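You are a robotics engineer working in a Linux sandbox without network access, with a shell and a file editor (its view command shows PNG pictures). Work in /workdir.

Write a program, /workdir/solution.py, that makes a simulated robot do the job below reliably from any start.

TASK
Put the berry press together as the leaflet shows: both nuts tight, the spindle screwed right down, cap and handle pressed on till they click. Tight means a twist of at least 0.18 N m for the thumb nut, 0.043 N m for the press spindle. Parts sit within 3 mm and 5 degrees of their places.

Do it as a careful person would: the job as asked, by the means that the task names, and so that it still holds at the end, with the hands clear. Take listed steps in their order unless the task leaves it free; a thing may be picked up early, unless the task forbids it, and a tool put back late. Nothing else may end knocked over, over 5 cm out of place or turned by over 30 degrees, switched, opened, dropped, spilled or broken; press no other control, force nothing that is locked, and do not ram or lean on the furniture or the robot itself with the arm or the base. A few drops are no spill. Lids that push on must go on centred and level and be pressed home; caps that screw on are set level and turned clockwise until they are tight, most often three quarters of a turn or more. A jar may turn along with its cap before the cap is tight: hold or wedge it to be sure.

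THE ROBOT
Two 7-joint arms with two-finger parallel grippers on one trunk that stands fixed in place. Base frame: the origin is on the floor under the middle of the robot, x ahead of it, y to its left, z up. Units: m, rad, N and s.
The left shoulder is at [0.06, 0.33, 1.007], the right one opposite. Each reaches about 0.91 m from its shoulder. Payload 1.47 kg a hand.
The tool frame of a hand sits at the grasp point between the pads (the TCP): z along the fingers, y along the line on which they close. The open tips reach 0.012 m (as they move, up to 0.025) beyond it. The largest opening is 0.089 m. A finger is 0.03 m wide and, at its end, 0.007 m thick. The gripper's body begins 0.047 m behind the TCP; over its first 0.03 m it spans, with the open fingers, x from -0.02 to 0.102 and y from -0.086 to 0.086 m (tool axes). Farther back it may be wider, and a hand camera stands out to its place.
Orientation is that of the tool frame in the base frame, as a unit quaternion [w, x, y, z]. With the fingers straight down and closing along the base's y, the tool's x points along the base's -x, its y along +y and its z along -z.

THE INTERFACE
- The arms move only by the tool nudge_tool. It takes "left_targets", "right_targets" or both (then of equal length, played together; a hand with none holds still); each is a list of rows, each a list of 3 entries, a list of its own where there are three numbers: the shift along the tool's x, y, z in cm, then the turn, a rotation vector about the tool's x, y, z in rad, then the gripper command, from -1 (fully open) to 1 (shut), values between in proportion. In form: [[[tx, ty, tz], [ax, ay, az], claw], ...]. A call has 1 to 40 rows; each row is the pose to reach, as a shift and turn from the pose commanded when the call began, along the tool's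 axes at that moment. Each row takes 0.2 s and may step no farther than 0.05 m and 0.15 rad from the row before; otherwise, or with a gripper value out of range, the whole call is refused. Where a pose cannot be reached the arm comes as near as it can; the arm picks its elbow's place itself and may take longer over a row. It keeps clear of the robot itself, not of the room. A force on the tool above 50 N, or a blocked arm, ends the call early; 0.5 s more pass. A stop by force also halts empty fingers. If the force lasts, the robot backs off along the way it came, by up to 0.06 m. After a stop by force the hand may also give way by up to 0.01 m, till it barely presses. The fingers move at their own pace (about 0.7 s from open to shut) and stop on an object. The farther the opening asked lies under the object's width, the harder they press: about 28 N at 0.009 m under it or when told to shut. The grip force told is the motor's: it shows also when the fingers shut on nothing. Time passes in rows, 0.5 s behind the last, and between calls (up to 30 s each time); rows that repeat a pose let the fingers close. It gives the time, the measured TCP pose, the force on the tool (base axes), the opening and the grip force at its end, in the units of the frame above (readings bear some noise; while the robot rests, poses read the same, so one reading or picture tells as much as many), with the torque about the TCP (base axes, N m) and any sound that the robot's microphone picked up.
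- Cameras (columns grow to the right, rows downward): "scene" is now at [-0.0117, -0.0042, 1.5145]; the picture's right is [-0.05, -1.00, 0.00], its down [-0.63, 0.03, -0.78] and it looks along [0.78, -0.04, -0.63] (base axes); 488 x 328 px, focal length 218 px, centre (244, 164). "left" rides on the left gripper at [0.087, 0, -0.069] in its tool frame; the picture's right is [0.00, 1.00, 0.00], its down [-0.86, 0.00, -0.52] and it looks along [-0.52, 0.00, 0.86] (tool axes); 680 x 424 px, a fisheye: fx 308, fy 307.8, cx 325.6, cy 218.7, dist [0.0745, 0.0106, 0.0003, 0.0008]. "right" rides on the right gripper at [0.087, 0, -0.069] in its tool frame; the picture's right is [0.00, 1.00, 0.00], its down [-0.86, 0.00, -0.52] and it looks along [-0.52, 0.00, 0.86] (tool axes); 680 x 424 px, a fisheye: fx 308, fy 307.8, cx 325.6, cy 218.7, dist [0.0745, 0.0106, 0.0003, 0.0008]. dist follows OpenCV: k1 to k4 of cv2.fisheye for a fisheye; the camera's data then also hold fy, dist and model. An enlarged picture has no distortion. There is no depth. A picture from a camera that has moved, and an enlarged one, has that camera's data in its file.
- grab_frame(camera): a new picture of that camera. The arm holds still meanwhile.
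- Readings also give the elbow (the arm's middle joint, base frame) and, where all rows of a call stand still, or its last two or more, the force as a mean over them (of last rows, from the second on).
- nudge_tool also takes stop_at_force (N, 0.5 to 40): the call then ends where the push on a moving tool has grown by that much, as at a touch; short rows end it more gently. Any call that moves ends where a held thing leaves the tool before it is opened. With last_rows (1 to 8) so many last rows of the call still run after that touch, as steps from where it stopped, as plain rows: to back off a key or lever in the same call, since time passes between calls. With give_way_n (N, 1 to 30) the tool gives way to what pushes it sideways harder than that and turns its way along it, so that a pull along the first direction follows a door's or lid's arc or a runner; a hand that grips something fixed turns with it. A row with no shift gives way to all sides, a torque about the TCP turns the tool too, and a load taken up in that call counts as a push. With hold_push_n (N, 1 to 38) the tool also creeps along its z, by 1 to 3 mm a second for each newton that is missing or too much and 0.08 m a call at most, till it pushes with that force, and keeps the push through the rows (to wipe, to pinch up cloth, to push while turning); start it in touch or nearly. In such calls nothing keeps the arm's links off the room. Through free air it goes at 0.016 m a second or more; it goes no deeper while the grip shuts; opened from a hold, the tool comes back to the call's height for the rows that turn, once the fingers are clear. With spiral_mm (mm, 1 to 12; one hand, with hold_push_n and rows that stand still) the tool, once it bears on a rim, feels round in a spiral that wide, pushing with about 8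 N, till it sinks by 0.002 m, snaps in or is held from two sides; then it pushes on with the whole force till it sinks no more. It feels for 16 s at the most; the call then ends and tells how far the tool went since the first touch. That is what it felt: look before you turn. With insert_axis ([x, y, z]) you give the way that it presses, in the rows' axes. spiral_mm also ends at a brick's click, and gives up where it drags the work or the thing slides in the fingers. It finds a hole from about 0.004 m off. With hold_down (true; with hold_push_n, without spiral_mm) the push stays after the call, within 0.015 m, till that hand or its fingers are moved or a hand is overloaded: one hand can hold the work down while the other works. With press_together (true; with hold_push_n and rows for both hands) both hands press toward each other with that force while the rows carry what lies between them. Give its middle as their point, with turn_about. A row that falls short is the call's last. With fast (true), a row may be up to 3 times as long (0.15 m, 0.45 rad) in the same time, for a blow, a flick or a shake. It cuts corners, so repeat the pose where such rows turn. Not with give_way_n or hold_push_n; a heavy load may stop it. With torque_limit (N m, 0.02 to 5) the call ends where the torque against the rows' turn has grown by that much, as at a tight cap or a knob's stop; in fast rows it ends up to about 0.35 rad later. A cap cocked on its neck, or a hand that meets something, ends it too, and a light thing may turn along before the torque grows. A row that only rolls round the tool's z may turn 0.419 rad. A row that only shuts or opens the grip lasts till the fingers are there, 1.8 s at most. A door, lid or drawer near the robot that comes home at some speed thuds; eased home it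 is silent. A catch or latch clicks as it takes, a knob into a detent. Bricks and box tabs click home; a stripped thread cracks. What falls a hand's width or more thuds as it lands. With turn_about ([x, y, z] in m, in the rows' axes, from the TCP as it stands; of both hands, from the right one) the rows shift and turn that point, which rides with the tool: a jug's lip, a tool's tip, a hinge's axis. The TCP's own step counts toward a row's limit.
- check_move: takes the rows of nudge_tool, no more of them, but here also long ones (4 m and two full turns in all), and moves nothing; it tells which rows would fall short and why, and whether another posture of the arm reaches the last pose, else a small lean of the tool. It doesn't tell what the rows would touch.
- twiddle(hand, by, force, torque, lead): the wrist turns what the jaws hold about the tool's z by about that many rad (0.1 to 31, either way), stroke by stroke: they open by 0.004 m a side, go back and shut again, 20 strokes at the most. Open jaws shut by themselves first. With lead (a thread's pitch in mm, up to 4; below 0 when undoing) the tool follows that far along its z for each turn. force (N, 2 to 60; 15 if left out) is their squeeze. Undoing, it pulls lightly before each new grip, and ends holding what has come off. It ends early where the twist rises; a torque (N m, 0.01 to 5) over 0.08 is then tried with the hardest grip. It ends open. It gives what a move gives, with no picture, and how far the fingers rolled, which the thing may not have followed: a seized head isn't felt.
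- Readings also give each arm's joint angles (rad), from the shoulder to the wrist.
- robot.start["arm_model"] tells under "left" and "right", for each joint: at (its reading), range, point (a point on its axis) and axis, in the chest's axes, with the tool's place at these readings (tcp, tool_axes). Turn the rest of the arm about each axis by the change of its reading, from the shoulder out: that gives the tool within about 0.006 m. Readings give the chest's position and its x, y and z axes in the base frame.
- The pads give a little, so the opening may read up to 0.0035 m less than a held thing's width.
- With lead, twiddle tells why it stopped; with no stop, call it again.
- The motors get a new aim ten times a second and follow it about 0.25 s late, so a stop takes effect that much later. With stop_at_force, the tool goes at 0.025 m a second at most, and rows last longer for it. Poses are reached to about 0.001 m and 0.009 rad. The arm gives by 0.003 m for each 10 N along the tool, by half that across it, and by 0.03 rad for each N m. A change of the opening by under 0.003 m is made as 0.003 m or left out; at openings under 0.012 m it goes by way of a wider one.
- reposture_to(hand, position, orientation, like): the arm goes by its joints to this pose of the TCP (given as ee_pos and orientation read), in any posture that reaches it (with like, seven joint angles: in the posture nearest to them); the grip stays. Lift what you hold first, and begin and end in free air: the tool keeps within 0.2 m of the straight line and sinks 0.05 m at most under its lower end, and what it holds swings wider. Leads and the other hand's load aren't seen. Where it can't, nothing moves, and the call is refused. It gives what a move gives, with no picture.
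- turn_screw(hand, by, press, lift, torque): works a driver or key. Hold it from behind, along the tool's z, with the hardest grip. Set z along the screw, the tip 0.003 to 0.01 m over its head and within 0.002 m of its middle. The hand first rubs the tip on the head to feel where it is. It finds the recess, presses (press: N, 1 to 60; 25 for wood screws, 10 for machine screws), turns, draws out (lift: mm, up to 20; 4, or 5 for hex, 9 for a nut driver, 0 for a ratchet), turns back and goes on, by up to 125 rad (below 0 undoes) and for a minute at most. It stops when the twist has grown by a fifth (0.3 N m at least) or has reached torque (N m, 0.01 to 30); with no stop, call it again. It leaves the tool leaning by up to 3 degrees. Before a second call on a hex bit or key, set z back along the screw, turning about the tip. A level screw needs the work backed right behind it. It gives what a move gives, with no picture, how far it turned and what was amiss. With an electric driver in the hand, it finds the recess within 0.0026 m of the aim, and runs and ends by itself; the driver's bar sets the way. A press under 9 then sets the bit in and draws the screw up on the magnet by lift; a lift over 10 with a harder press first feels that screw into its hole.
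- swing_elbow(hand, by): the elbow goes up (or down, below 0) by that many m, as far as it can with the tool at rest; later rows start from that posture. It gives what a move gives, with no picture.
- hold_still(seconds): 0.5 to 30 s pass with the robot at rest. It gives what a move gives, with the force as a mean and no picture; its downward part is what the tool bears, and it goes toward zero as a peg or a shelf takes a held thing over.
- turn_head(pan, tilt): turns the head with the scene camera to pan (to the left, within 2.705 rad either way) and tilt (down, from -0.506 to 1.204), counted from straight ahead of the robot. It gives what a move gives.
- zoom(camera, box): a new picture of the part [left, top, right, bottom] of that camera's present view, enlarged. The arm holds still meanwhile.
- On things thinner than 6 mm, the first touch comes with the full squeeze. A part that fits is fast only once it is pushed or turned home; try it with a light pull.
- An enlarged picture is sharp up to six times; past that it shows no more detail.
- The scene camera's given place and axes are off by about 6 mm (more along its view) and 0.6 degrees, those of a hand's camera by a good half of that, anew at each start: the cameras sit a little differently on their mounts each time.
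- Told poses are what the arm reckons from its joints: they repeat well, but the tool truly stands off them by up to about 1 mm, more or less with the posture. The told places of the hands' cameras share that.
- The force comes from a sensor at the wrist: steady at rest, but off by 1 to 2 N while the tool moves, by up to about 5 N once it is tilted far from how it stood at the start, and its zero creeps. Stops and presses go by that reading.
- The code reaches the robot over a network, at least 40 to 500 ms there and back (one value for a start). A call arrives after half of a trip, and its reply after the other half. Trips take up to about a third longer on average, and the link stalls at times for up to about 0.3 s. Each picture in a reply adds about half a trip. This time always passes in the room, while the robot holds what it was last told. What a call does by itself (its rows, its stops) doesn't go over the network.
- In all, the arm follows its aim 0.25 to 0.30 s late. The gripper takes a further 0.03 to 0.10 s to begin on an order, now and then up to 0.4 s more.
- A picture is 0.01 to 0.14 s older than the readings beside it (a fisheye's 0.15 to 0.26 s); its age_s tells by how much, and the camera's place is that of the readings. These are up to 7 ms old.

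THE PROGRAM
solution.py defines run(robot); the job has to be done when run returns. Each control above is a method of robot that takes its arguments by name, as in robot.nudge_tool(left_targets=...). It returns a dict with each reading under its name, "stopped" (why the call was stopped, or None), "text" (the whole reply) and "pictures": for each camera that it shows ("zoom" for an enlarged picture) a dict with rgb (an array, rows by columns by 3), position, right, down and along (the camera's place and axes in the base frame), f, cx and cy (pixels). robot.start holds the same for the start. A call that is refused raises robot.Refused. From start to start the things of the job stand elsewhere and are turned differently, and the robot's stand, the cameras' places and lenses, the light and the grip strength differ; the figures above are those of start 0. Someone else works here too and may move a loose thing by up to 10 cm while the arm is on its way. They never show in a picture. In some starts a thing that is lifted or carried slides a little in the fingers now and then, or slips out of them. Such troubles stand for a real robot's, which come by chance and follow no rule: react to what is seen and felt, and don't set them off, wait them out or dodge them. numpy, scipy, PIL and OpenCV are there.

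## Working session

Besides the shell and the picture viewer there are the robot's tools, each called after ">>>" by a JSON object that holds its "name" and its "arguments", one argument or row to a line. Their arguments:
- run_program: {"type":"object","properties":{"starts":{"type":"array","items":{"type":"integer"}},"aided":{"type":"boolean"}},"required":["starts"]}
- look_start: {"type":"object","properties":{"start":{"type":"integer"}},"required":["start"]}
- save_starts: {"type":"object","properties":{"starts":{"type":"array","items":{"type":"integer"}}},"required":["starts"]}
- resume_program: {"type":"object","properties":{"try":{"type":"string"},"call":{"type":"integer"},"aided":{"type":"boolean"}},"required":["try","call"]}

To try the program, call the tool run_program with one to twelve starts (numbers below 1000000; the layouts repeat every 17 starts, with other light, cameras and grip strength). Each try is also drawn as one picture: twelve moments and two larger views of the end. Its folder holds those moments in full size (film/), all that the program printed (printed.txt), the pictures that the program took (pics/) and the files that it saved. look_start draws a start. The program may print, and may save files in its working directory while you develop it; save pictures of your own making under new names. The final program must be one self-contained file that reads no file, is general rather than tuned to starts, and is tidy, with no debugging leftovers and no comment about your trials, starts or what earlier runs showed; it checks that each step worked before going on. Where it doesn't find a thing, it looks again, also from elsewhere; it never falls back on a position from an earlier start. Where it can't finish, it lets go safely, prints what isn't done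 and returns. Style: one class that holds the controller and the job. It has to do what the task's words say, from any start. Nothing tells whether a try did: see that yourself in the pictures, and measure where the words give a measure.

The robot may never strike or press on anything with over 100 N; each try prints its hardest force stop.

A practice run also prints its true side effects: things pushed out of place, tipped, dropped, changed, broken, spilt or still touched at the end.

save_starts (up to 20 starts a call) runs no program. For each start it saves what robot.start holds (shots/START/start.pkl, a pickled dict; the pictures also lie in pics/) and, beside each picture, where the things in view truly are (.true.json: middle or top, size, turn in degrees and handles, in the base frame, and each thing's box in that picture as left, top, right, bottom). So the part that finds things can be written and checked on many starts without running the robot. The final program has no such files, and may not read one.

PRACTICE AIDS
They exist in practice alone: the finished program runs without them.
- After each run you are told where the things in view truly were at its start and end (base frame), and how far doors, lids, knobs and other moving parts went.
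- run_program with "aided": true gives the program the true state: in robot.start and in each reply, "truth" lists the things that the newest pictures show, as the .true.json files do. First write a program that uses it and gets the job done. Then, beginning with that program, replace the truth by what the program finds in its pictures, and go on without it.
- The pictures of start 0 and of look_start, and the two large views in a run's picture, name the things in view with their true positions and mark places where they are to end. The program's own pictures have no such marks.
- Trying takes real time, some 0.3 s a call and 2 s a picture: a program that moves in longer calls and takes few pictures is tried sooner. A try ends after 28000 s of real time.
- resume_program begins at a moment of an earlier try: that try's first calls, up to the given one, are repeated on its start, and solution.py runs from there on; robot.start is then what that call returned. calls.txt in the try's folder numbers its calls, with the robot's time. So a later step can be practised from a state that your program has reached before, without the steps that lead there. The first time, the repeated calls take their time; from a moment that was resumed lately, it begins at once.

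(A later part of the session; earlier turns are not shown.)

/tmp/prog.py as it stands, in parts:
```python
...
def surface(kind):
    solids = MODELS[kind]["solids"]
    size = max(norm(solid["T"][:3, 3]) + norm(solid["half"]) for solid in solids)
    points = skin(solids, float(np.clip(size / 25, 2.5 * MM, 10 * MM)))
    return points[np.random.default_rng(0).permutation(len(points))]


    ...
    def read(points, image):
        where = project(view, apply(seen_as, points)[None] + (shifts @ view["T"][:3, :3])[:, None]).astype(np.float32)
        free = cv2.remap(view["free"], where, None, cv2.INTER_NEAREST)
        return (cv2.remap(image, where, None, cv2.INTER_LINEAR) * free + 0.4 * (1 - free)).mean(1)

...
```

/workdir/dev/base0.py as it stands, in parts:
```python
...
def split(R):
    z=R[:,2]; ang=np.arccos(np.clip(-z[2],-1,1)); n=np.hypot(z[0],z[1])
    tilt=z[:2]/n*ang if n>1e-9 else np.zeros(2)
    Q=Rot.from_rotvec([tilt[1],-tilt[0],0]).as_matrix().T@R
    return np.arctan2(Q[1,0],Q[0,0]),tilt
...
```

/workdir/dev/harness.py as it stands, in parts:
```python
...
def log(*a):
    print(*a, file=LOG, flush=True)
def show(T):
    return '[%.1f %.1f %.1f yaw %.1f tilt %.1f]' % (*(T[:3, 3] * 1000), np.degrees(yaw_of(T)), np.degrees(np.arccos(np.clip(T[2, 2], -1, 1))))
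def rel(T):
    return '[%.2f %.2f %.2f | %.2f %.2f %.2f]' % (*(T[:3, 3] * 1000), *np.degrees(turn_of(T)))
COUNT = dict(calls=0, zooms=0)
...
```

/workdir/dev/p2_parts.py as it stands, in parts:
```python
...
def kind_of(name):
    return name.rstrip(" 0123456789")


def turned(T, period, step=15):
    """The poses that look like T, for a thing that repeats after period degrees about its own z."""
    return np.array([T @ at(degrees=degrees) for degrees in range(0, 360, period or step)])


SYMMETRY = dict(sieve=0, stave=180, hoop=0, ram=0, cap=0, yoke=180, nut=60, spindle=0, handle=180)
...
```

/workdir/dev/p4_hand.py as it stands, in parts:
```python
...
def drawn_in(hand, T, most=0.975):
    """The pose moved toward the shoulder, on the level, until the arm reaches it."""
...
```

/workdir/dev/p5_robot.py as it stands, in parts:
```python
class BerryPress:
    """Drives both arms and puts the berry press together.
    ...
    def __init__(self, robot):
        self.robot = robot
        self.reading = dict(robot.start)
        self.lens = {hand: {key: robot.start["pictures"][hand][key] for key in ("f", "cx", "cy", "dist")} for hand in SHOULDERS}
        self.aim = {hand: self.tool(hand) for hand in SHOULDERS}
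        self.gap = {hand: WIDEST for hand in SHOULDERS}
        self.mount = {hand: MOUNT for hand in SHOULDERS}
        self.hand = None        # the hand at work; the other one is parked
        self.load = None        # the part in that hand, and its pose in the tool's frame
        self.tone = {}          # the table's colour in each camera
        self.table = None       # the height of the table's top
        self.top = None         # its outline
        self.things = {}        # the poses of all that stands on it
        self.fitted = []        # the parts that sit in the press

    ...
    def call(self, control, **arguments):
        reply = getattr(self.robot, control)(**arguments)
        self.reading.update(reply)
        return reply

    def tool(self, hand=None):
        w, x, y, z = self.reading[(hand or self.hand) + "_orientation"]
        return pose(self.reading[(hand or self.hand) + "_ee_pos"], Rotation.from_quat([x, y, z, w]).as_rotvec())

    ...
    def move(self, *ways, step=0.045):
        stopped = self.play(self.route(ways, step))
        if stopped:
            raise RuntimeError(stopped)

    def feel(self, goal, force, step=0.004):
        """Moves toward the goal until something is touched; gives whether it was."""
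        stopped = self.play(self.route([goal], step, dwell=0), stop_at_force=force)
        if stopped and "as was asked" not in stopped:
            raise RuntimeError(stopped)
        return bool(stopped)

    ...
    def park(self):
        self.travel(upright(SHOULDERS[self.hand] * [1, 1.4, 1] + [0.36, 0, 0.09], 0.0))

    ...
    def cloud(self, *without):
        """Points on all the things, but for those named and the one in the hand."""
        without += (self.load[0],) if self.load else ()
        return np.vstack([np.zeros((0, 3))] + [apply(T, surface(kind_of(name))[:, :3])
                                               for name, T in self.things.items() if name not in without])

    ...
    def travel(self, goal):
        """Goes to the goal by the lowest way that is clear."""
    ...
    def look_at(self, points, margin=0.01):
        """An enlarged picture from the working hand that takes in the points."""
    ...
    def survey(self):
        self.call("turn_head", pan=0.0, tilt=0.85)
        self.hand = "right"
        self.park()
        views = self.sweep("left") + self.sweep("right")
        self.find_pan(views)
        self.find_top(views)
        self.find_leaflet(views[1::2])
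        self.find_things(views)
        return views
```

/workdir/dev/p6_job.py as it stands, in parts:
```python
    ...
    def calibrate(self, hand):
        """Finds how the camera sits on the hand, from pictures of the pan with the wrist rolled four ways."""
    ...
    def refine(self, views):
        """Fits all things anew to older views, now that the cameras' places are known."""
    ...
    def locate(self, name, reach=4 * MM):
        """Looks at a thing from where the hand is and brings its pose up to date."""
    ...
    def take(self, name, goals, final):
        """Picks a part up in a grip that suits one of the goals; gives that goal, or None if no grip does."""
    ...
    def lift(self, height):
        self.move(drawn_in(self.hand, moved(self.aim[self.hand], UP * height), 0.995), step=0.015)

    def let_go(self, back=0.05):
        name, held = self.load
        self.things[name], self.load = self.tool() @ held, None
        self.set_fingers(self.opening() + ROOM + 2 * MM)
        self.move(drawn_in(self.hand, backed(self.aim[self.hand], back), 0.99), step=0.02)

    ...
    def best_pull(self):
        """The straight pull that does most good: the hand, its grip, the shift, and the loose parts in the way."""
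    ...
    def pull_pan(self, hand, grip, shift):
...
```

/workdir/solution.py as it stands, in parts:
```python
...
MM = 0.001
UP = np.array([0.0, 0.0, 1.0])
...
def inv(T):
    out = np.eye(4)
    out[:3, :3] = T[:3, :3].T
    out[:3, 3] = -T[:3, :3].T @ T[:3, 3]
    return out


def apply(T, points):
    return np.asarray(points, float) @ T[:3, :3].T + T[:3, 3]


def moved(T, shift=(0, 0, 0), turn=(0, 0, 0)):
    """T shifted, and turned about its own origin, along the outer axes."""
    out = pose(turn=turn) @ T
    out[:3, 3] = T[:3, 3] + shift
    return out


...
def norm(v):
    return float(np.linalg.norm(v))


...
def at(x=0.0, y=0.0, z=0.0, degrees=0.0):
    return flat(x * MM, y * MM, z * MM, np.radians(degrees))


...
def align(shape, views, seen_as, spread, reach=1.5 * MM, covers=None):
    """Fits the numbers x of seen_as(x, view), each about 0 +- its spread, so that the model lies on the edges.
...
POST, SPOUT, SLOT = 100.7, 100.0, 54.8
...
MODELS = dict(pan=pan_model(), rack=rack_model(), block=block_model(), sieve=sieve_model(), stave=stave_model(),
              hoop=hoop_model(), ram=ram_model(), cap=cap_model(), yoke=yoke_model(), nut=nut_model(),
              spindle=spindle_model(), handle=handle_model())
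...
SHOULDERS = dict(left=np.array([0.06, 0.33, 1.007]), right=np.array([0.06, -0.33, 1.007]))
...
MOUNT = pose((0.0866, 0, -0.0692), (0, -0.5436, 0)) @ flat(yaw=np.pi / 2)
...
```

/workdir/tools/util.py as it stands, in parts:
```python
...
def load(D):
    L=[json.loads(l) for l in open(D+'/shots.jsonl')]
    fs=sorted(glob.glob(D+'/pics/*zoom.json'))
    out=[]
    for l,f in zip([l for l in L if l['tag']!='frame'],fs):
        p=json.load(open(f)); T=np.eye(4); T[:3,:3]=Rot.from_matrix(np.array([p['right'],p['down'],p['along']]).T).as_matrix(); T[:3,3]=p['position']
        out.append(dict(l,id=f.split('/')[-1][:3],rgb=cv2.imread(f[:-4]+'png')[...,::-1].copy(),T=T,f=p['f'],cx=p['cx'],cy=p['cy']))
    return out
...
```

```bash
cd /workdir; cat dev/p6_job.py; cat dev/harness.py; cat tools/off.py; cat tools/lv.py
```

```text
    def free_spots(self, room, *without):
        """Spots on the table with that much room around them, and the room of each."""
        spots = np.mgrid[0.3:0.8:0.02, -0.6:0.6:0.02, 0:1].reshape(3, -1).T + UP * self.table
        rooms = np.minimum(spatial.cKDTree(self.cloud(*without)[:, :2]).query(spots[:, :2])[0], self.inside_top(spots))
        return spots[rooms > room], rooms[rooms > room]

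    def touch_table(self):
        """Feels the table's height with the fingertips, at a free spot near the pan."""
        hand, cloud = self.hand, self.cloud()
        spots, _ = self.free_spots(0.045)
        poses = np.array([upright(spot + UP * (fingertip(0) + 0.018), bearing(hand, spot)) for spot in spots])
        costs = strain(hand, poses, 0, self.table) + np.linalg.norm(spots - self.things["pan"][:3, 3], axis=1)
        for T in poses[np.argsort(costs)[:np.isfinite(costs).sum()]]:
            if self.clearance(hand, T, 0, cloud) > 0.019:
                self.gap[hand] = 0
                self.travel(T)
                if self.feel(moved(T, -UP * 0.035), 2.5, step=0.002):
                    self.table = self.tool()[2, 3] - fingertip(0)
                    self.move(moved(T, UP * 0.02))
                    return
        raise RuntimeError("the table was not felt")

    def calibrate(self, hand):
        """Finds how the camera sits on the hand, from pictures of the pan with the wrist rolled four ways."""
        self.use(hand)
        self.touch_table()
        self.gap[hand], views, pan = WIDEST, [], self.things["pan"]
        above = drawn_in(hand, upright(pan[:3, 3] + UP * 0.28, 0), 0.95)[:3, 3]
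        for roll in -2.2, -0.75, 0.75, 2.2:
            self.travel(upright(above, bearing(hand, above) + roll))
            views.append(self.look_at(apply(pan, ring(115, FLOOR)[:, :3]), 0.02))
        pan, mount = flat(*pan[:2, 3], self.table, yaw_of(pan)), self.mount[hand]
        for reach in 9 * MM, 4 * MM, 2 * MM, 1.5 * MM:
            def poses(x):
                return moved(mount, x[:3], x[3:6]), moved(pan, (*x[6:8], 0), x[8:])

            def seen_as(x, view):
                camera, thing = poses(x)
                return inv(view["tool"] @ camera) @ thing

            x, support = align(MODELS["pan"], views, seen_as, [0.004] * 3 + [0.007] * 3 + [0.01, 0.01, 0.003, 0.003, 0.03],
                               reach, lambda view: view["fingers"])
            mount, pan = poses(x)
        if support < 0.6:
            raise RuntimeError(f"the {hand} camera could not be calibrated")
        self.mount[hand], self.things["pan"] = mount, flat(*pan[:2, 3], self.table, yaw_of(pan))

    def refine(self, views):
        """Fits all things anew to older views, now that the cameras' places are known."""
        for view in views:
            view["T"] = view["tool"] @ self.mount[view["camera"]]
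        rack = self.things.get("rack")
        for name in [name for name in self.things if name != "pan" and kind_of(name) not in ("stave", "rack")]:
            T = resting(kind_of(name), self.things[name], self.table)
            for reach in 9 * MM, 3 * MM:
                T, _ = self.fit(name, T, views, reach, lift=0.5 * MM)
            self.things[name] = T
        if rack is not None:
            staves = [name for name in self.things if kind_of(name) == "stave"]
            rack = resting("rack", rack, self.table)
            for reach in 7 * MM, 3 * MM:
                rack, _ = self.fit("full rack", rack, views, reach, lift=0.5 * MM, without=("rack", *staves))
            self.things.update(rack=rack, **{name: rack @ slot for name, slot in zip(staves, RACK_SLOTS)})

    def locate(self, name, reach=4 * MM):
        """Looks at a thing from where the hand is and brings its pose up to date."""
        view = self.look_at(self.points_of(name), reach + 0.005)
        T, support = self.fit(name, self.things[name], [view], reach)
        T, support = self.fit(name, T, [view], 1.5 * MM)
        if support < 0.4:
            raise RuntimeError(f"the {name} is not where it was")
        self.things[name] = T

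    # ------------------------------------------------------------ taking and setting down

    def reaches(self, hand, ways):
        """Asks the robot whether the hand gets through these poses."""
        self.use(hand)
        try:
            reply = self.call("check_move", **self.rows(self.route(ways, 0.3, 0.7, dwell=0)[:40]))
        except self.robot.Refused:
            return False
        return "short" not in reply["text"]

    def plans(self, name, goals, final):
        """Ways to take a part to one of the goals in one grip, the easiest first."""
        kind, cloud = kind_of(name), self.cloud(name)
        starts, options, found = turned(self.things[name], SYMMETRY[kind]), [], []
        for hand, (grip, width, cost) in itertools.product(SHOULDERS, grips(kind, final)):
            taking = strain(hand, starts @ grip, width + ROOM, self.table)
            if taking.min() < np.inf:
                setting = strain(hand, goals @ grip, width + ROOM, self.table) + 0.002 * np.arange(len(goals))
                cost += 0.1 * (hand != self.hand)
                options.append((cost + taking.min() + setting.min(), cost, hand, grip, width, taking, setting))

        def easiest(poses, costs):
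            for index in np.argsort(costs)[:min(np.isfinite(costs).sum(), 14)]:
                T = poses[index] @ grip
                if all(self.clearance(hand, backed(T, back), width + ROOM, cloud) > 2.5 * MM for back in (0, 0.03, 0.06)):
                    return poses[index], costs[index]
            return None, np.inf

        for least, cost, hand, grip, width, taking, setting in sorted(options, key=lambda option: option[0])[:300]:
            found.sort(key=lambda plan: plan[0])
            while found and found[0][0] <= least:
                yield found.pop(0)[1:]
            if least < np.inf:
                start, taken = easiest(starts, taking)
                goal, set_down = easiest(goals, setting) if start is not None else (None, np.inf)
                if goal is not None:
                    found.append((cost + taken + set_down, hand, start, grip, width, goal))
        yield from (plan[1:] for plan in sorted(found, key=lambda plan: plan[0]))

    def plan(self, name, goals, final):
        for hand, start, grip, width, goal in itertools.islice(self.plans(name, goals, final), 12):
            over = [drawn_in(hand, moved(T @ grip, UP * 0.1)) for T in (start, goal)]
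            if self.reaches(hand, [over[0], start @ grip, over[0], over[1], goal @ grip]):
                return start, grip, width, goal
        return None

    def take(self, name, goals, final):
        """Picks a part up in a grip that suits one of the goals; gives that goal, or None if no grip does."""
        plan = self.plan(name, goals, final)
        if not plan:
            return None
        start, grip, width, goal = plan
        self.gap[self.hand], self.things[name] = width + ROOM, start
        self.travel(drawn_in(self.hand, backed(start @ grip, 0.06), 0.985))
        self.locate(name)
        part = self.things[name]
        T = moved(start, part[:3, 3] - start[:3, 3], (0, 0, yaw_of(part @ inv(start)))) @ grip
        self.move(backed(T, 0.03), step=0.02)
        if self.feel(T, 5, step=0.005) and norm(self.tool()[:3, 3] - T[:3, 3]) > 2 * MM:
            raise RuntimeError(f"the fingers met something on the way to the {name}")
        self.set_fingers(0)
        if not -4.5 * MM < self.opening() - width < 3 * MM:
            raise RuntimeError(f"the fingers did not close on the {name}")
        self.load = name, moved(inv(grip), (inv(self.tool()) @ T)[:3, 3] * [1, 0, 1])
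        return goal

    def lift(self, height):
        self.move(drawn_in(self.hand, moved(self.aim[self.hand], UP * height), 0.995), step=0.015)

    def let_go(self, back=0.05):
        name, held = self.load
        self.things[name], self.load = self.tool() @ held, None
        self.set_fingers(self.opening() + ROOM + 2 * MM)
        self.move(drawn_in(self.hand, backed(self.aim[self.hand], back), 0.99), step=0.02)

    # ------------------------------------------------------------ bringing the pan within reach

    def shortfall(self, pan, hands=tuple(SHOULDERS)):
        """By how much the arms are too short for the work on a pan that stands there."""
        def lack(hand, place):
            return max(stretch(hand, upright((pan @ place)[:3, 3], 0)) - 0.965, 0) * (UPPER_ARM + FOREARM)

        staves = max(lack("left", at(degrees=45 * k) @ at(SLOT, 0, 215)) for k in range(8))
        return staves + sum(min(lack(hand, place) for hand in hands)
                            for place in (at(z=300), at(POST, 0, 260), at(-POST, 0, 260)))

    def rim_grips(self):
        """For each way that the pan can be pulled, a hand and its pose with the fingers astride the rim."""
        pan, cloud, found = self.things["pan"], self.cloud(), []
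        for degrees in range(0, 360, 6):
            spot = pan @ at(degrees=degrees - 90) @ at(0, 86.2, 57)
            poses = np.array([spot @ tipped(lean, side) @ DOWN @ at(z=-25 - 15 * abs(np.sin(np.radians(lean))))
                              for lean in (0, 12, -12) for side in (0, 180)])
            options = [(cost, hand, T) for hand in SHOULDERS for cost, T in zip(strain(hand, poses, 0.014, self.table), poses)]
            for cost, hand, T in sorted(options, key=lambda option: option[0]):
                if cost < np.inf and self.clearance(hand, T, 0.014, cloud) > 1.5 * MM:
                    found.append((yaw_of(pan) + np.radians(degrees), cost, hand, T))
                    break
        return found

    def best_pull(self):
        """The straight pull that does most good: the hand, its grip, the shift, and the loose parts in the way."""
        pan, best = self.things["pan"], None
        trees = {name: spatial.cKDTree(apply(T, surface(kind_of(name))[:, :3])[:, :2]) for name, T in self.things.items()
                 if name != "pan" and kind_of(name) != "stave"}
        body, feet = self.points_of("pan")[:, :2], apply(pan, ring(110, 0, count=12)[:, :3])
        body = np.vstack([body, apply(pan, ring(116, 0, count=8, arc=(-22.5, 337.5))[:, :3])[:, :2]])
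        rims, now = self.rim_grips(), {name: tree.query(body)[0].min() for name, tree in trees.items()}

        def worth(T):
            return 60 * self.shortfall(T) + 6 * min(self.shortfall(T, ["right"]), 0.05)

        for way in np.radians(range(0, 360, 6)):
            near = [(abs(wrap(way - rim[0])) * 2 + 0.3 * rim[1], *rim[2:]) for rim in rims if abs(wrap(way - rim[0])) < 0.27]
            blocking = set()
            for length in np.arange(0.01, 0.25, 0.01) if near else ():
                effort, hand, grip = min(near, key=lambda rim: rim[0])
                shift = heading(way) * length
                ahead = np.vstack([body, apply(grip, [(x, y, 0) for x in (-0.015, 0.015) for y in (-0.014, 0.014)])[:, :2]])
                rooms = {name: tree.query(ahead + shift[:2])[0].min() for name, tree in trees.items()}
                blocking |= {name for name in rooms if rooms[name] < min(0.018, now[name] - MM)}
                if blocking & {"rack", "block", "leaflet"} or self.inside_top(feet + shift).min() < 0.02:
                    break
                crowding = sum(max(0.045 - rooms[name], 0) for name in rooms if name not in blocking)
                cost = worth(moved(pan, shift)) + 0.3 * effort + length + 0.4 * len(blocking) + 8 * crowding
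                if cost < (best[0] if best else worth(pan)):
                    best = cost, hand, grip, shift, set(blocking)
        return best and best[1:]

    def pull_pan(self, hand, grip, shift):
        self.use(hand)
        self.gap[hand], grip = 0.014, inv(self.things["pan"]) @ grip
        self.travel(drawn_in(hand, backed(self.things["pan"] @ grip, 0.07)))
        self.locate("pan")
        T = self.things["pan"] @ grip
        self.move(backed(T, 0.02), step=0.02)
        self.feel(T, 3)
        self.set_fingers(0)
        start = self.tool()
        self.move(moved(start, unit(shift) * 0.01), step=0.004)
        give = self.aim[hand][:3, 3] - self.tool()[:3, 3]
        give[2] = start[2, 3] - self.tool()[2, 3]
        try:
            self.move(moved(start, unit(shift) * 0.014 + UP * give[2]), moved(start, shift + give), step=0.006)
        finally:
            self.things["pan"] = moved(self.things["pan"], (self.tool()[:3, 3] - start[:3, 3]) * [1, 1, 0])
            self.move(moved(start, (self.tool()[:3, 3] - start[:3, 3]) * [1, 1, 0]), step=0.004)
            self.set_fingers(0.014)
            self.move(backed(self.aim[hand], 0.07), step=0.02)
        self.locate("pan", 8 * MM)


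# ======== development harness
import json, pickle, time, traceback, base64, zlib
np.set_printoptions(precision=4, suppress=True, linewidth=200)
LOG = open('log.txt', 'a')
def log(*a):
    print(*a, file=LOG, flush=True)
def show(T):
    return '[%.1f %.1f %.1f yaw %.1f tilt %.1f]' % (*(T[:3, 3] * 1000), np.degrees(yaw_of(T)), np.degrees(np.arccos(np.clip(T[2, 2], -1, 1))))
def rel(T):
    return '[%.2f %.2f %.2f | %.2f %.2f %.2f]' % (*(T[:3, 3] * 1000), *np.degrees(turn_of(T)))
COUNT = dict(calls=0, zooms=0)
_call, _picture = BerryPress.call, BerryPress.picture
def call(self, control, **k):
    t = time.time(); r = _call(self, control, **k); COUNT['calls'] += 1
    if control == 'check_move':
        log('  #%d check' % COUNT['calls'], r['text'][:200])
    elif control != 'zoom':
        hs = [h for h in SHOULDERS if h + '_targets' in k or k.get('hand') == h]
        for h in hs or ['right']:
            log('  #%d t=%.0f %s %s n=%d %s pos %s F %s M %s op %.1f q %s%s' % (COUNT['calls'], r.get('t', -1), control, h, len(k.get(h + '_targets', [])), {a: b for a, b in k.items() if 'targets' not in a and a != 'hand'} or '',
                np.round(np.array(r[h + '_ee_pos']) * 1000, 1).tolist(), r[h + '_ft_force'], r[h + '_torque'], r[h + '_opening'] * 1000, np.round(r[h + '_joint angles'], 1).tolist(), ' STOP ' + r['stopped'] if r['stopped'] else ''))
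        extra = {a: b for a, b in r.items() if not a.startswith(('left_', 'right_', 'chest', 'head')) and a not in ('t', 'text', 'stopped', 'pictures', 'truth')}
        if extra: log('     extra', extra)
    return r
def picture(self, camera, box):
    v = _picture(self, camera, box); v['id'] = COUNT['zooms']; COUNT['zooms'] += 1
    with open('views.pkl', 'ab') as f: pickle.dump({k: x for k, x in v.items() if k in ('camera', 'f', 'T', 'centre', 'tool', 'fingers', 'id')}, f)
    log('  #%d picture %d %s f=%.0f' % (COUNT['calls'], v['id'], camera, v['f']))
    return v
BerryPress.call, BerryPress.picture = call, picture
# offline access to the program
import sys,time,json; sys.path.insert(0,'/workdir/tools')
from lv import *
PARTS=sorted(glob.glob('/workdir/dev/p[0-9]*.py'))
exec(compile(''.join(open(p).read() for p in PARTS),'/tmp/prog.py','exec')); open('/tmp/prog.py','w').write(''.join(open(p).read() for p in PARTS))
def show(T): return '[%.1f %.1f %.1f yaw %.1f tilt %.1f]' % (*(T[:3, 3] * 1000), np.degrees(yaw_of(T)), np.degrees(np.arccos(np.clip(T[2, 2], -1, 1))))
def rel(T): return '[%.2f %.2f %.2f | %.2f %.2f %.2f]' % (*(T[:3, 3] * 1000), *np.degrees(turn_of(T)))
def truth(s):
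    th={}
    for f in glob.glob(f'/workdir/shots/{s%17}/pics/*.true.json'):
        for t in json.load(open(f))['things']: th[(t['name'],*t['centre'][:2])]=t
    out=[]
    for t in th.values():
        k=t['name'].split()[-1]; T=flat(*t['centre'][:2],0.74,np.radians(t['yaw']))
        if k=='pan': T=T@at(0,13.5)
        if k=='stave': T=T@at(0,0,6,90)
        if k!='spindle': out.append((k,T))
    return out
class Fake:
    Refused=ValueError
    def __init__(s,n=0): s.start=pickle.load(open(f'/workdir/shots/{n%17}/start.pkl','rb'))
def lviews(D,ids=None):
    V=views(D,ids)
    for v in V:
        if 'fingers' not in v: v['fingers']=placed(finger_solids(v['opening']),inv(MOUNT)) if 'opening' in v else []
    return V
def overlay(b,v,name,T,gain=1.6,size=500,pad=25,without=()):
    s=outline(MODELS[kind_of(name)],inv(v['T'])@T,v,b.covers(v,name,*without)); im=(255*(v['rgb']/255.)**(1/gain)).astype(np.uint8)
    if len(s['index'])<4: return cv2.resize(im,(size,size))
    off,st=find_edges(v,s,3.0); px=s['pixels']; lo=np.maximum(px.min(0)-pad,0).astype(int); hi=np.minimum(px.max(0)+pad,680).astype(int)
    im=im[lo[1]:hi[1],lo[0]:hi[0]]; k=size/max(im.shape[:2]); im=cv2.resize(im,None,fx=k,fy=k,interpolation=cv2.INTER_CUBIC)
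    for p,o,t in zip((px-lo+0.5)*k-0.5,off,st): cv2.circle(im,(int(p[0]*8),int(p[1]*8)),9,(0,255,255) if abs(o)<1.5 and t>0.4 else (255,0,255),-1,cv2.LINE_AA,3)
    return im
import pickle,glob,cv2,numpy as np,sys,os
np.set_printoptions(precision=4,suppress=True,linewidth=200)
def views(D,ids=None):
    V=[];f=open(D+'/views.pkl','rb')
    while True:
        try: V.append(pickle.load(f))
        except EOFError: break
    fs=sorted(glob.glob(D+'/pics/*zoom.png'),key=lambda s:int(os.path.basename(s).split('_')[0])); fs=fs[len(fs)-len(V):]
    out=[]
    for v,p in zip(V,fs):
        if ids is not None and v['id'] not in ids: continue
        v['file']=p; v['rgb']=cv2.imread(p)[...,::-1].copy(); v['soft']=cv2.GaussianBlur(v['rgb'].astype(np.float32),(0,0),0.8); out.append(v)
    return out
def sheet(name,ims,cols,scale=1.0):
    ims=[cv2.resize(i,None,fx=scale,fy=scale,interpolation=cv2.INTER_AREA if scale<1 else cv2.INTER_CUBIC) for i in ims]
    h=max(i.shape[0] for i in ims);w=max(i.shape[1] for i in ims);M=np.zeros((h*((len(ims)+cols-1)//cols),w*cols,3),np.uint8)
    for k,i in enumerate(ims): M[k//cols*h:k//cols*h+i.shape[0],k%cols*w:k%cols*w+i.shape[1]]=i
    cv2.imwrite(name,M[...,::-1])
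if __name__=='__main__':
    ids=[int(a) for a in sys.argv[4:]]; V={v['id']:v for v in views(sys.argv[1],ids)}
    sheet('/workdir/v/a.png',[V[i]['rgb'] for i in ids],int(sys.argv[2]),float(sys.argv[3]))
```

```bash
cd /workdir; ls runs; cat dev/e7.py; cat tools/det.py; ls v | head -50; cat runs/011_start*/calls.txt | head -20
```

```text
002_start1
003_start1
004_start1
005_start2
006_start16
007_start16
008_start16
010_start1
010_start4
011_start22
011_start24
011_start25
011_start26
011_start28
011_start31
011_start33
011_start34
def run(robot):
    BerryPress(robot).survey()
from off import *
for r in sys.argv[1:]:
    s=int(r.split('start')[1]); V=lviews(r,[1,2,3,4] if '011' in r else [0,1,2,3]); tr=truth(s); b=BerryPress(Fake(s)); t=time.time()
    if '011' in r: V=[V[1],V[0],V[3],V[2]]
    b.tone={h:table_tone([v for v in V if v['camera']==h]) for h in SHOULDERS}
    S=BerryPress.search; M={}
    def search(name,*a,**k):
        r=S(b,name,*a,**k); M[name]=r[0]; return r
    b.search=search
    b.find_pan(V); b.find_top(V); b.find_leaflet(V[1::2]); b.find_things(V)
    out=[]
    for n,T in b.things.items():
        e=[(norm(U[:2,3]-T[:2,3]),np.degrees(wrap(yaw_of(U)-yaw_of(T)))) for k,U in tr if k==kind_of(n)]
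        if e and (min(e)[0]>0.013 or n=='pan' and abs(min(e)[1])>3): out.append('BAD %s %.0f %.0f'%(n,min(e)[0]*1000,min(e)[1]))
    print(s,'t %.0f'%(time.time()-t),len(b.things),'z %.3f'%b.table,'leaf',show(b.things['leaflet']),'%.2f'%b.fit('leaflet',b.things['leaflet'],V[1::2],0.008)[1],' '.join('%s %.2f'%(k[:6],m) for k,m in M.items()),out,'edge %.2f'%(0.5-b.inside_top([0.5,0])))
    pickle.dump(dict(things=b.things,top=b.top,table=b.table),open(f'/workdir/v/world{s%17}.pkl','wb'))
a.png
all0.png
all1.png
b.png
c.png
world0.pkl
world11.pkl
world14.pkl
world16.pkl
world5.pkl
world7.pkl
world8.pkl
world9.pkl
1 1.1 s turn_head
2 6.5 s nudge_tool
3 11.9 s nudge_tool
4 11.9 s zoom
5 14.6 s nudge_tool
6 14.6 s zoom
7 16.9 s nudge_tool
8 16.9 s zoom
9 18.6 s nudge_tool
10 21.2 s nudge_tool
11 21.2 s zoom
12 23.6 s nudge_tool
13 23.7 s zoom
14 25.3 s nudge_tool
1 1.1 s turn_head
2 6.5 s nudge_tool
3 11.9 s nudge_tool
4 12.0 s zoom
5 14.8 s nudge_tool
6 14.8 s zoom
```

View /workdir/start0/pics/000_scene.png

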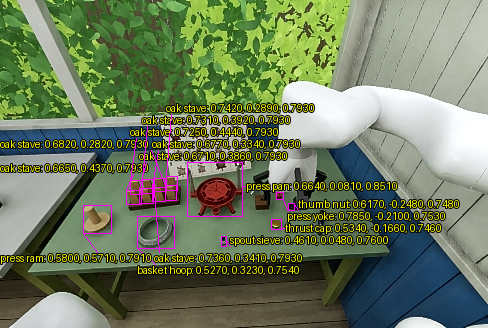

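```bash
cd /workdir; cat >> dev/harness.py <<'EOF'
def checkpoint(self, label):
    state = {k: v for k, v in self.__dict__.items() if k not in ('robot', 'reading')}
    state['reading'] = {k: v for k, v in self.reading.items() if k not in ('pictures', 'truth')}
    pickle.dump((state, dict(COUNT)), open('cp_%d.pkl' % COUNT['calls'], 'wb'))
    log('CHECKPOINT', COUNT['calls'], label, 't=%.0f' % self.reading.get('t', 0), 'cpu %.0f' % time.process_time())
def restore(robot):
    if 'STATE' not in globals():
        return BerryPress(robot)
    b = BerryPress.__new__(BerryPress); state, count = pickle.loads(zlib.decompress(base64.b64decode(STATE)))
    b.__dict__.update(state); b.robot = robot; COUNT.update(count)
    return b
_fit = BerryPress.fit
def traced(name, fmt=None):
    old = getattr(BerryPress, name, None)
    if old is None: return
    def new(self, *a, **k):
        t = time.process_time(); log('>', name, *[x for x in a if isinstance(x, (str, int, float, bool))])
        before = dict(self.things); held = self.load
        try:
            r = old(self, *a, **k)
        except Exception as e:
            log('<', name, 'FAILED', repr(e)); raise
        notes = ['%s %s d %s' % (n, show(T), rel(moved(T @ inv(moved(before[n], -before[n][:3, 3])), -before[n][:3, 3])) if n in before else '') for n, T in self.things.items()
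                 if (n not in before or not np.allclose(before[n], T)) and (n not in self.fitted or n in [x for x in a if isinstance(x, str)])]
        if self.load and (not held or not np.allclose(held[1], self.load[1])): notes.append('held ' + rel(self.load[1]) + (' d ' + rel(inv(held[1]) @ self.load[1]) if held else ''))
        log('<', name, 'cpu %.1f' % (time.process_time() - t), r if isinstance(r, (str, int, float, bool)) else '', '; '.join(notes) if fmt != 'quiet' else '')
        return r
    setattr(BerryPress, name, new)
for _n in 'survey calibrate refine locate check_load take let_go pull_pan stage lower_into find_again plan press screw'.split(): traced(_n)
def fit(self, name, *a, **k):
    T, s = _fit(self, name, *a, **k)
    if getattr(self, 'verbose', False): log('    fit', name, show(T), '%.2f' % s)
    return T, s
BerryPress.fit = fit
EOF
cat > tools/build.py <<'EOF'
import sys,glob,base64,zlib
src=''.join(open(p).read() for p in sorted(glob.glob('/workdir/dev/p[0-9]*.py')))
if sys.argv[1]=='final':
    src+='\n\ndef run(robot):\n    BerryPress(robot).run()\n'
else:
    src+=open('/workdir/dev/harness.py').read()
    if len(sys.argv)>2: src+='STATE = %r\n'%base64.b64encode(zlib.compress(open(f'/workdir/runs/{sys.argv[2]}/cp_{sys.argv[3]}.pkl','rb').read())).decode()
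    src+=open('/workdir/dev/'+sys.argv[1]+'.py').read()
compile(src,'solution.py','exec'); open('/workdir/solution.py','w').write(src); print(len(src.splitlines()),'lines')
EOF
python3 - <<'EOF'
import re
p='/workdir/dev/p5_robot.py'; s=open(p).read()
s=s.replace('''        self.call("turn_head", pan=0.0, tilt=0.85)\n''','')
s=s.replace("self.fitted = []        # the parts that sit in the press","self.fitted = {}        # the parts that sit in the press, with their poses in the pan's frame")
open(p,'w').write(s)
p='/workdir/dev/p6_job.py'; s=open(p).read()
s=s.replace('''            raise RuntimeError(f"the {name} is not where it was")
        self.things[name] = T
''','''            raise RuntimeError(f"the {name} is not where it was")
        self.note(name, T)

    def note(self, name, T):
        """Takes a thing's new pose; what sits in the pan goes along with it."""
        self.things[name] = T
        self.things.update({part: self.things["pan"] @ seat for part, seat in self.fitted.items()})

    def check_load(self):
        """Looks how the part sits between the fingers."""
        name, held = self.load
        view = self.look_at(apply(self.tool() @ held, surface(kind_of(name))[:200, :3]))
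        for reach in 4 * MM, 1.5 * MM:
            x, support = align(MODELS[kind_of(name)], [view], lambda x, view: inv(self.mount[self.hand]) @ moved(held, x[:3], x[3:]),
                               [0.002, 0.0005, 0.002, 0.005, 0.03, 0.005], reach, lambda view: view["fingers"])
            held = moved(held, x[:3], x[3:])
        log('    load', rel(inv(self.load[1]) @ held), '%.2f' % support)
        return support
''')
s=s.replace('''        self.load = name, moved(inv(grip), (inv(self.tool()) @ T)[:3, 3] * [1, 0, 1])
''','''        self.load = name, moved(inv(grip), (inv(self.tool()) @ T)[:3, 3] * [1, 0, 1])
        del self.things[name]
''')
s=s.replace('''        without += (self.load[0],) if self.load else ()\n''','')
open(p,'w').write(s)
EOF
cat > dev/e8.py <<'EOF'
def lower_into(self, host, seat, depth):
    name, held = self.load
    self.travel(drawn_in(self.hand, moved(self.things[host] @ seat @ inv(held), UP * (depth + 0.012)), 0.99))
    self.check_load(); self.locate(host)
    T = self.things[host] @ seat @ inv(self.load[1])
    self.move(moved(T, UP * (depth + 0.003)), step=0.01)
    self.feel(moved(T, -UP * 0.012), 4, step=0.002)
    off = inv(self.things[host] @ seat) @ self.tool() @ self.load[1]
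    log('OFF', name, rel(off)); print('OFF', name, rel(off))
    return seat @ at(z=off[2, 3] / MM)
BerryPress.lower_into = lower_into; traced('lower_into')
def put(b, name, seats, depth):
    pan = b.things['pan']
    goal = b.take(name, np.vstack([turned(pan @ s, SYMMETRY[kind_of(name)]) for s in seats]), True)
    if goal is None:
        print('no grip', name); return None
    b.lift(0.04)
    b.check_load()
    seat = b.lower_into('pan', inv(pan) @ goal, depth)
    b.let_go(); b.fitted[name] = seat; checkpoint(b, name)
    return seat
def run(robot):
    b = restore(robot)
    try:
        if 'STATE' not in globals():
            views = b.survey(); b.calibrate('right'); b.calibrate('left'); b.refine(views); checkpoint(b, 'surveyed')
            for h in SHOULDERS: log(h, rel(inv(MOUNT) @ b.mount[h]))
        b.verbose = True
        if not b.fitted:
            pull = b.best_pull()
            if pull:
                log('pull', pull[0], pull[2], pull[3]); b.pull_pan(*pull[:3]); checkpoint(b, 'pulled')
        if 'sieve' not in b.fitted: put(b, 'sieve', [at(0, -SPOUT, 44)], 0.015)
        slots = [at(degrees=22.5 + 45 * k) @ at(SLOT, 0, 57.5) for k in range(8)]
        for k in range(1, 9):
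            name = 'stave %d' % k
            if name in b.fitted: continue
            free = [s for s in slots if all(norm((s - f)[:2, 3]) > 0.01 for n, f in b.fitted.items())]
            put(b, name, free, 0.015)
        b.park()
    except Exception:
        traceback.print_exc(); log(traceback.format_exc())
EOF
grep -n "self.load\[0\]" dev/p5_robot.py; sed -i '/without += (self.load\[0\],) if self.load else ()/d; s/"""Points on all the things, but for those named and the one in the hand."""/"""Points on all the things that stand about, but for those named."""/' dev/p5_robot.py; python3 tools/build.py e8
```

```text
95:        without += (self.load[0],) if self.load else ()
113:        carried = placed(MODELS[kind_of(self.load[0])]["solids"], self.load[1]) if self.load else []
1334 lines
```

>>> {"name": "run_program", "arguments": {
  "starts": [0]
}}

```text
start 0: the program ran to its end; ended at 136 s after 41 calls; force stops 0; side effects: press pan is still touched; picture: runs/012_start0/film.png
truly, at the start (base frame, m): press pan middle [0.664, 0.081, 0.851], turned -89.0 degrees; spout sieve middle [0.461, 0.048, 0.76], turned -172.0 degrees; oak stave middle [0.665, 0.437, 0.793], turned -84.0 degrees; oak stave middle [0.671, 0.386, 0.793], turned -84.0 degrees; oak stave middle [0.677, 0.334, 0.793], turned -84.0 degrees; oak stave middle [0.682, 0.282, 0.793], turned -84.0 degrees; oak stave middle [0.725, 0.444, 0.793], turned -84.0 degrees; oak stave middle [0.731, 0.392, 0.793], turned -84.0 degrees; oak stave middle [0.736, 0.341, 0.793], turned -84.0 degrees; oak stave middle [0.742, 0.289, 0.793], turned -84.0 degrees; basket hoop middle [0.527, 0.323, 0.754], turned 83.0 degrees; press ram middle [0.58, 0.571, 0.791],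 turned 131.0 degrees; press yoke middle [0.785, -0.21, 0.753], turned 178.0 degrees; thrust cap middle [0.534, -0.166, 0.746], turned -107.0 degrees; thumb nut middle [0.617, -0.248, 0.748], turned -50.0 degrees; thumb nut middle [0.8, -0.286, 0.748], turned 149.0 degrees
truly, at the end (base frame, m): press pan middle [0.663, 0.08, 0.851], turned -88.0 degrees; spout sieve middle [0.461, 0.048, 0.76], turned -172.0 degrees; oak stave middle [0.665, 0.437, 0.793], turned -84.0 degrees; oak stave middle [0.671, 0.386, 0.793], turned -84.0 degrees; oak stave middle [0.677, 0.334, 0.793], turned -84.0 degrees; oak stave middle [0.682, 0.282, 0.793], turned -84.0 degrees; oak stave middle [0.725, 0.444, 0.793], turned -84.0 degrees; oak stave middle [0.731, 0.392, 0.793], turned -84.0 degrees; oak stave middle [0.736, 0.341, 0.793], turned -84.0 degrees; oak stave middle [0.742, 0.289, 0.793], turned -84.0 degrees; basket hoop middle [0.527, 0.323, 0.754], turned 83.0 degrees; press ram middle [0.58, 0.571, 0.791], turned 131.0 degrees; press yoke middle [0.785, -0.21, 0.753], turned 178.0 degrees; thrust cap middle [0.534, -0.166, 0.746], turned -107.0 degrees; thumb nut middle [0.617, -0.248, 0.748], turned -50.0 degrees; thumb nut middle [0.8, -0.286, 0.748], turned 149.0 degrees
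Traceback (most recent call last):
  File "solution.py", line 1324, in run
    log('pull', pull[0], pull[2], pull[3]); b.pull_pan(*pull[:3]); checkpoint(b, 'pulled')
                                            ~~~~~~~~~~^^^^^^^^^^^
  File "solution.py", line 1278, in new
    r = old(self, *a, **k)
  File "solution.py", line 1216, in pull_pan
    self.move(moved(start, unit(shift) * 0.01), step=0.004)
    ~~~~~~~~~^^^^^^^^^^^^^^^^^^^^^^^^^^^^^^^^^^^^^^^^^^^^^^
  File "solution.py", line 784, in move
    raise RuntimeError(stopped)
RuntimeError: stopped in row 4 (right hand): the held thing left the tool; the commanded pose is now the measured one
```

```bash
cd /workdir; cut -c1-260 runs/012_start0/log.txt | head -90; tail -3 runs/012_start0/calls.txt
```

```text
> survey
  #1 t=6 nudge_tool right n=24  pos [420.0, -462.2, 1097.0] F [0.0, 0.0, 0.0] M [0.0, -0.01, 0.01] op 88.8 q [0.2, -0.4, -0.4, 2.0, -0.1, 1.5, -0.2]
     extra {"right joints allow a turn about the tool's z of": [3.491, -3.84]}
  #2 t=7 nudge_tool right n=2  pos [420.0, -462.1, 1097.1] F [0.2, 0.2, -0.2] M [-0.03, 0.02, 0.01] op 88.8 q [0.2, -0.4, -0.4, 2.0, -0.1, 1.5, -0.2]
     extra {"right joints allow a turn about the tool's z of": [3.491, -3.84]}
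  #3 t=13 nudge_tool left n=24  pos [560.3, 419.5, 1090.8] F [0.7, 0.5, -0.1] M [-0.08, 0.08, -0.05] op 88.8 q [-0.3, -0.2, 0.1, 2.1, 0.1, 0.8, -0.3]
     extra {"left joints allow a turn about the tool's z of": [2.793, -3.491]}
  #4 picture 0 left f=386
  #5 t=16 nudge_tool left n=8  pos [560.0, 119.1, 1089.9] F [0.5, 0.3, -0.2] M [-0.06, 0.05, -0.02] op 88.8 q [-0.2, -0.1, 0.6, 1.9, -0.2, 0.9, 0.5]
     extra {"left joints allow a turn about the tool's z of": [3.491, -3.316]}
  #6 picture 1 left f=386
  #7 t=20 nudge_tool left n=10  pos [420.1, 462.2, 1097.1] F [0.0, -0.2, 0.3] M [0.02, -0.01, -0.01] op 88.8 q [-0.4, -0.3, 0.0, 2.0, 0.0, 1.5, -0.4]
     extra {"left joints allow a turn about the tool's z of": [2.793, -4.538]}
  #8 t=22 nudge_tool right n=5  pos [559.8, -419.7, 1090.3] F [0.0, 0.2, 0.3] M [-0.06, 0.02, -0.02] op 88.8 q [0.2, -0.3, -0.4, 2.1, -0.0, 0.8, -0.2]
     extra {"right joints allow a turn about the tool's z of": [3.316, -3.491]}
  #9 picture 2 right f=386
  #10 t=25 nudge_tool right n=8  pos [559.7, -119.8, 1089.5] F [0.2, -0.2, 0.2] M [-0.01, 0.04, 0.01] op 88.8 q [0.4, -0.1, 0.1, 1.9, -0.2, 0.9, 0.6]
     extra {"right joints allow a turn about the tool's z of": [2.443, -3.665]}
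  #11 picture 3 right f=386
< survey cpu 15.1  pan [679.8 80.7 736.8 yaw -89.1 tilt 0.2] d ; leaflet [862.8 117.6 740.7 yaw 10.5 tilt 0.2] d ; rack [704.1 366.0 738.8 yaw 6.4 tilt 0.3] d ; stave 1 [682.9 285.0 744.9 yaw 6.4 tilt 0.3] d ; stave 2 [677.1 336.8 744.7 yaw 6.4 tilt 0.3] d ; s
> calibrate right
  #12 t=45 nudge_tool right n=12  pos [540.3, 139.4, 779.0] F [0.2, 0.3, 0.3] M [-0.04, 0.03, 0.0] op 0.0 q [0.6, 0.9, 0.3, 1.2, -0.2, 1.0, 0.1]
     extra {"right joints allow a turn about the tool's z of": [3.316, -3.491]}
  #13 t=48 nudge_tool right n=18 {'stop_at_force': 2.5} pos [540.0, 139.1, 764.7] F [0.2, 0.0, 0.6] M [-0.02, 0.04, 0.0] op 0.0 q [0.6, 1.0, 0.2, 1.2, -0.2, 1.0, 0.1] STOP stopped in row 10 (right hand): the force on the tool changed by as much as was asked; t
     extra {"right joints allow a turn about the tool's z of": [3.316, -3.491], 'stopped in row 10 (right hand)': "the force on the tool changed by as much as was asked; the commanded pose now lies on the row's line, as far along as the tool got"}
  #14 t=50 nudge_tool right n=2  pos [540.3, 140.7, 799.2] F [0.3, 0.5, -0.3] M [-0.08, 0.03, 0.0] op 0.0 q [0.6, 0.9, 0.3, 1.2, -0.2, 1.1, 0.1]
     extra {"right joints allow a turn about the tool's z of": [3.316, -3.491]}
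  #15 t=55 nudge_tool right n=21  pos [588.6, 21.3, 1016.9] F [0.2, 0.3, -0.3] M [-0.05, 0.03, 0.0] op 88.8 q [0.7, 0.6, -0.2, 1.1, 0.1, 1.5, 2.2]
     extra {"right joints allow a turn about the tool's z of": [1.047, -5.411]}
  #16 picture 4 right f=711
  #17 t=60 nudge_tool right n=12  pos [589.1, 20.9, 1017.0] F [0.4, 0.3, 0.1] M [-0.06, 0.06, 0.0] op 88.8 q [0.5, 0.6, 0.1, 1.1, -0.0, 1.5, 0.8]
     extra {"right joints allow a turn about the tool's z of": [2.443, -4.014]}
  #18 picture 5 right f=546
  #19 t=64 nudge_tool right n=12  pos [588.8, 21.3, 1017.1] F [0.2, 0.3, 0.0] M [-0.06, 0.02, 0.0] op 88.8 q [0.4, 0.6, 0.3, 1.1, -0.2, 1.5, -0.7]
     extra {"right joints allow a turn about the tool's z of": [3.84, -2.618]}
  #20 picture 6 right f=547
  #21 t=68 nudge_tool right n=12  pos [589.1, 21.0, 1016.9] F [0.3, 0.1, 0.0] M [-0.02, 0.05, 0.0] op 88.8 q [0.3, 0.7, 0.5, 1.0, -0.3, 1.5, -2.1]
     extra {"right joints allow a turn about the tool's z of": [5.411, -1.047]}
  #22 picture 7 right f=713
< calibrate cpu 2.7  pan [679.6 78.7 740.2 yaw -89.2 tilt 0.0] d [-0.24 -2.01 3.36 | -0.02 0.17 -0.15]
> calibrate left
  #23 t=75 nudge_tool right n=21  pos [422.6, -461.3, 1098.6] F [0.4, 0.4, -0.1] M [-0.07, 0.06, 0.0] op 88.8 q [-0.4, -0.3, 0.1, 2.0, 0.0, 1.5, -0.4]
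     extra {"right joints allow a turn about the tool's z of": [4.538, -2.793]}
  #24 t=88 nudge_tool left n=15  pos [539.6, 20.1, 781.9] F [0.8, 0.1, 0.2] M [-0.04, 0.11, -0.01] op 0.0 q [0.2, 0.6, 0.4, 1.8, -0.3, 0.8, 0.2]
     extra {"left joints allow a turn about the tool's z of": [3.665, -3.665]}
  #25 t=91 nudge_tool left n=18 {'stop_at_force': 2.5} pos [539.5, 20.1, 764.5] F [-0.1, 0.5, 0.4] M [-0.09, -0.02, 0.01] op 0.0 q [0.2, 0.6, 0.4, 1.8, -0.3, 0.8, 0.2] STOP stopped in row 11 (left hand): the force on the tool changed by as much as was asked; t
     extra {"left joints allow a turn about the tool's z of": [3.665, -3.665], 'stopped in row 11 (left hand)': "the force on the tool changed by as much as was asked; the commanded pose now lies on the row's line, as far along as the tool got"}
  #26 t=92 nudge_tool left n=2  pos [540.0, 20.0, 802.9] F [0.2, 0.2, 0.4] M [-0.03, 0.02, 0.0] op 0.0 q [0.2, 0.6, 0.4, 1.8, -0.3, 0.8, 0.2]
     extra {"left joints allow a turn about the tool's z of": [3.665, -3.665]}
  #27 t=97 nudge_tool left n=18  pos [646.2, 92.0, 1020.8] F [0.3, 0.3, 0.5] M [-0.05, 0.04, 0.01] op 88.8 q [-0.0, 0.7, 0.7, 1.0, -0.4, 1.5, -2.0]
     extra {"left joints allow a turn about the tool's z of": [1.222, -5.236]}
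  #28 picture 8 left f=641
  #29 t=102 nudge_tool left n=12  pos [645.9, 92.0, 1020.9] F [0.3, 0.4, 0.7] M [-0.06, 0.03, -0.03] op 88.8 q [0.1, 0.6, 0.5, 1.1, -0.3, 1.5, -0.6]
     extra {"left joints allow a turn about the tool's z of": [2.618, -3.84]}
  #30 picture 9 left f=590
  #31 t=106 nudge_tool left n=12  pos [646.0, 91.7, 1020.8] F [0.4, 0.4, 0.5] M [-0.07, 0.07, 0.0] op 88.8 q [0.2, 0.6, 0.2, 1.1, -0.1, 1.5, 0.8]
     extra {"left joints allow a turn about the tool's z of": [4.014, -2.443]}
  #32 picture 10 left f=590
  #33 t=110 nudge_tool left n=12  pos [646.2, 91.5, 1020.4] F [-0.1, 0.2, 0.2] M [-0.03, -0.03, 0.0] op 88.8 q [0.4, 0.6, 0.0, 1.1, -0.0, 1.5, 2.2]
     extra {"left joints allow a turn about the tool's z of": [5.585, -0.873]}
  #34 picture 11 left f=637
< calibrate cpu 10.6  pan [677.8 81.3 740.0 yaw -88.7 tilt 0.0] d [-1.77 2.65 -0.20 | 0.00 0.00 0.51]
> refine
< refine cpu 1.8  leaflet [860.5 113.5 742.1 yaw 10.7 tilt 0.4] d [-2.26 -4.02 1.37 | 0.32 0.11 0.24]; rack [703.0 363.7 739.2 yaw 6.3 tilt 0.1] d [-1.13 -2.30 0.45 | 0.09 0.35 -0.09]; stave 1 [681.6 282.7 745.3 yaw 6.3 tilt 0.1] d [-1.22 -2.28 0.45 | 0.09 0.3
CHECKPOINT 34 surveyed t=110 cpu 31
left [1.70 -2.10 -1.49 | -0.58 0.04 0.18]
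right [-1.24 -0.22 -5.38 | -0.38 0.31 0.34]
pull right [-0.0497  0.0052  0.    ] set()
> pull_pan right
  #35 t=122 nudge_tool left n=14  pos [418.5, 462.4, 1096.8] F [0.3, 0.1, 0.2] M [-0.03, 0.04, 0.01] op 88.8 q [0.0, -0.3, -0.3, 2.0, -0.1, 1.5, -0.3]
     extra {"left joints allow a turn about the tool's z of": [3.84, -3.491]}
  #36 t=127 nudge_tool right n=16  pos [589.1, 68.6, 892.5] F [0.7, -0.1, -0.1] M [0.0, 0.1, 0.01] op 13.5 q [0.3, 0.7, 0.5, 1.4, -0.1, 1.0, -0.8]
     extra {"right joints allow a turn about the tool's z of": [4.189, -2.618]}
> locate pan
  #37 picture 12 right f=158
    fit pan [678.8 79.0 739.9 yaw -89.8 tilt 0.1] 0.86
    fit pan [678.8 79.0 739.9 yaw -89.8 tilt 0.2] 0.86
< locate cpu 0.1  pan [678.8 79.0 739.9 yaw -89.8 tilt 0.2] d [0.98 -2.34 -0.14 | -0.11 0.17 -1.12]
  #38 t=130 nudge_tool right n=4  pos [590.9, 78.0, 843.8] F [0.4, 0.0, 0.1] M [-0.03, 0.05, 0.01] op 13.5 q [0.3, 0.8, 0.4, 1.4, -0.2, 0.9, -0.8]
     extra {"right joints allow a turn about the tool's z of": [4.189, -2.618]}
  #39 t=132 nudge_tool right n=5 {'stop_at_force': 3} pos [591.4, 81.6, 829.5] F [0.6, -0.3, 0.2] M [-0.01, 0.06, 0.01] op 13.5 q [0.3, 0.8, 0.4, 1.4, -0.2, 0.9, -0.8] STOP stopped in row 5 (right hand): the force on the tool changed by as much as was asked; t
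     extra {"right joints allow a turn about the tool's z of": [4.189, -2.618], 'stopped in row 5 (right hand)': "the force on the tool changed by as much as was asked; the commanded pose now lies on the row's line, as far along as the tool got"}
  #40 t=134 nudge_tool right n=2  pos [591.1, 81.8, 829.5] F [-0.2, -0.2, 0.3] M [-0.02, 0.1, 0.06] op 10.6 q [0.3, 0.8, 0.4, 1.4, -0.2, 0.9, -0.8]
     extra {"right joints allow a turn about the tool's z of": [4.189, -2.618]}
  #41 t=136 nudge_tool right n=4  pos [582.4, 82.0, 831.7] F [0.9, -0.3, 0.6] M [-0.01, 0.06, 0.0] op 0.0 q [0.3, 0.8, 0.4, 1.5, -0.2, 0.8, -0.8] STOP stopped in row 4 (right hand): the held thing left the tool; the commanded pose is now the measured one
     extra {"right joints allow a turn about the tool's z of": [4.189, -2.618], 'stopped in row 4 (right hand)': 'the held thing left the tool; the commanded pose is now the measured one'}
< pull_pan FAILED RuntimeError('stopped in row 4 (right hand): the held thing left the tool; the commanded pose is now the measured one')
Traceback (most recent call last):
  File "solution.py", line 1324, in run
    log('pull', pull[0], pull[2], pull[3]); b.pull_pan(*pull[:3]); checkpoint(b, 'pulled')
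39 132.0 s nudge_tool
40 133.6 s nudge_tool
41 135.8 s nudge_tool
```

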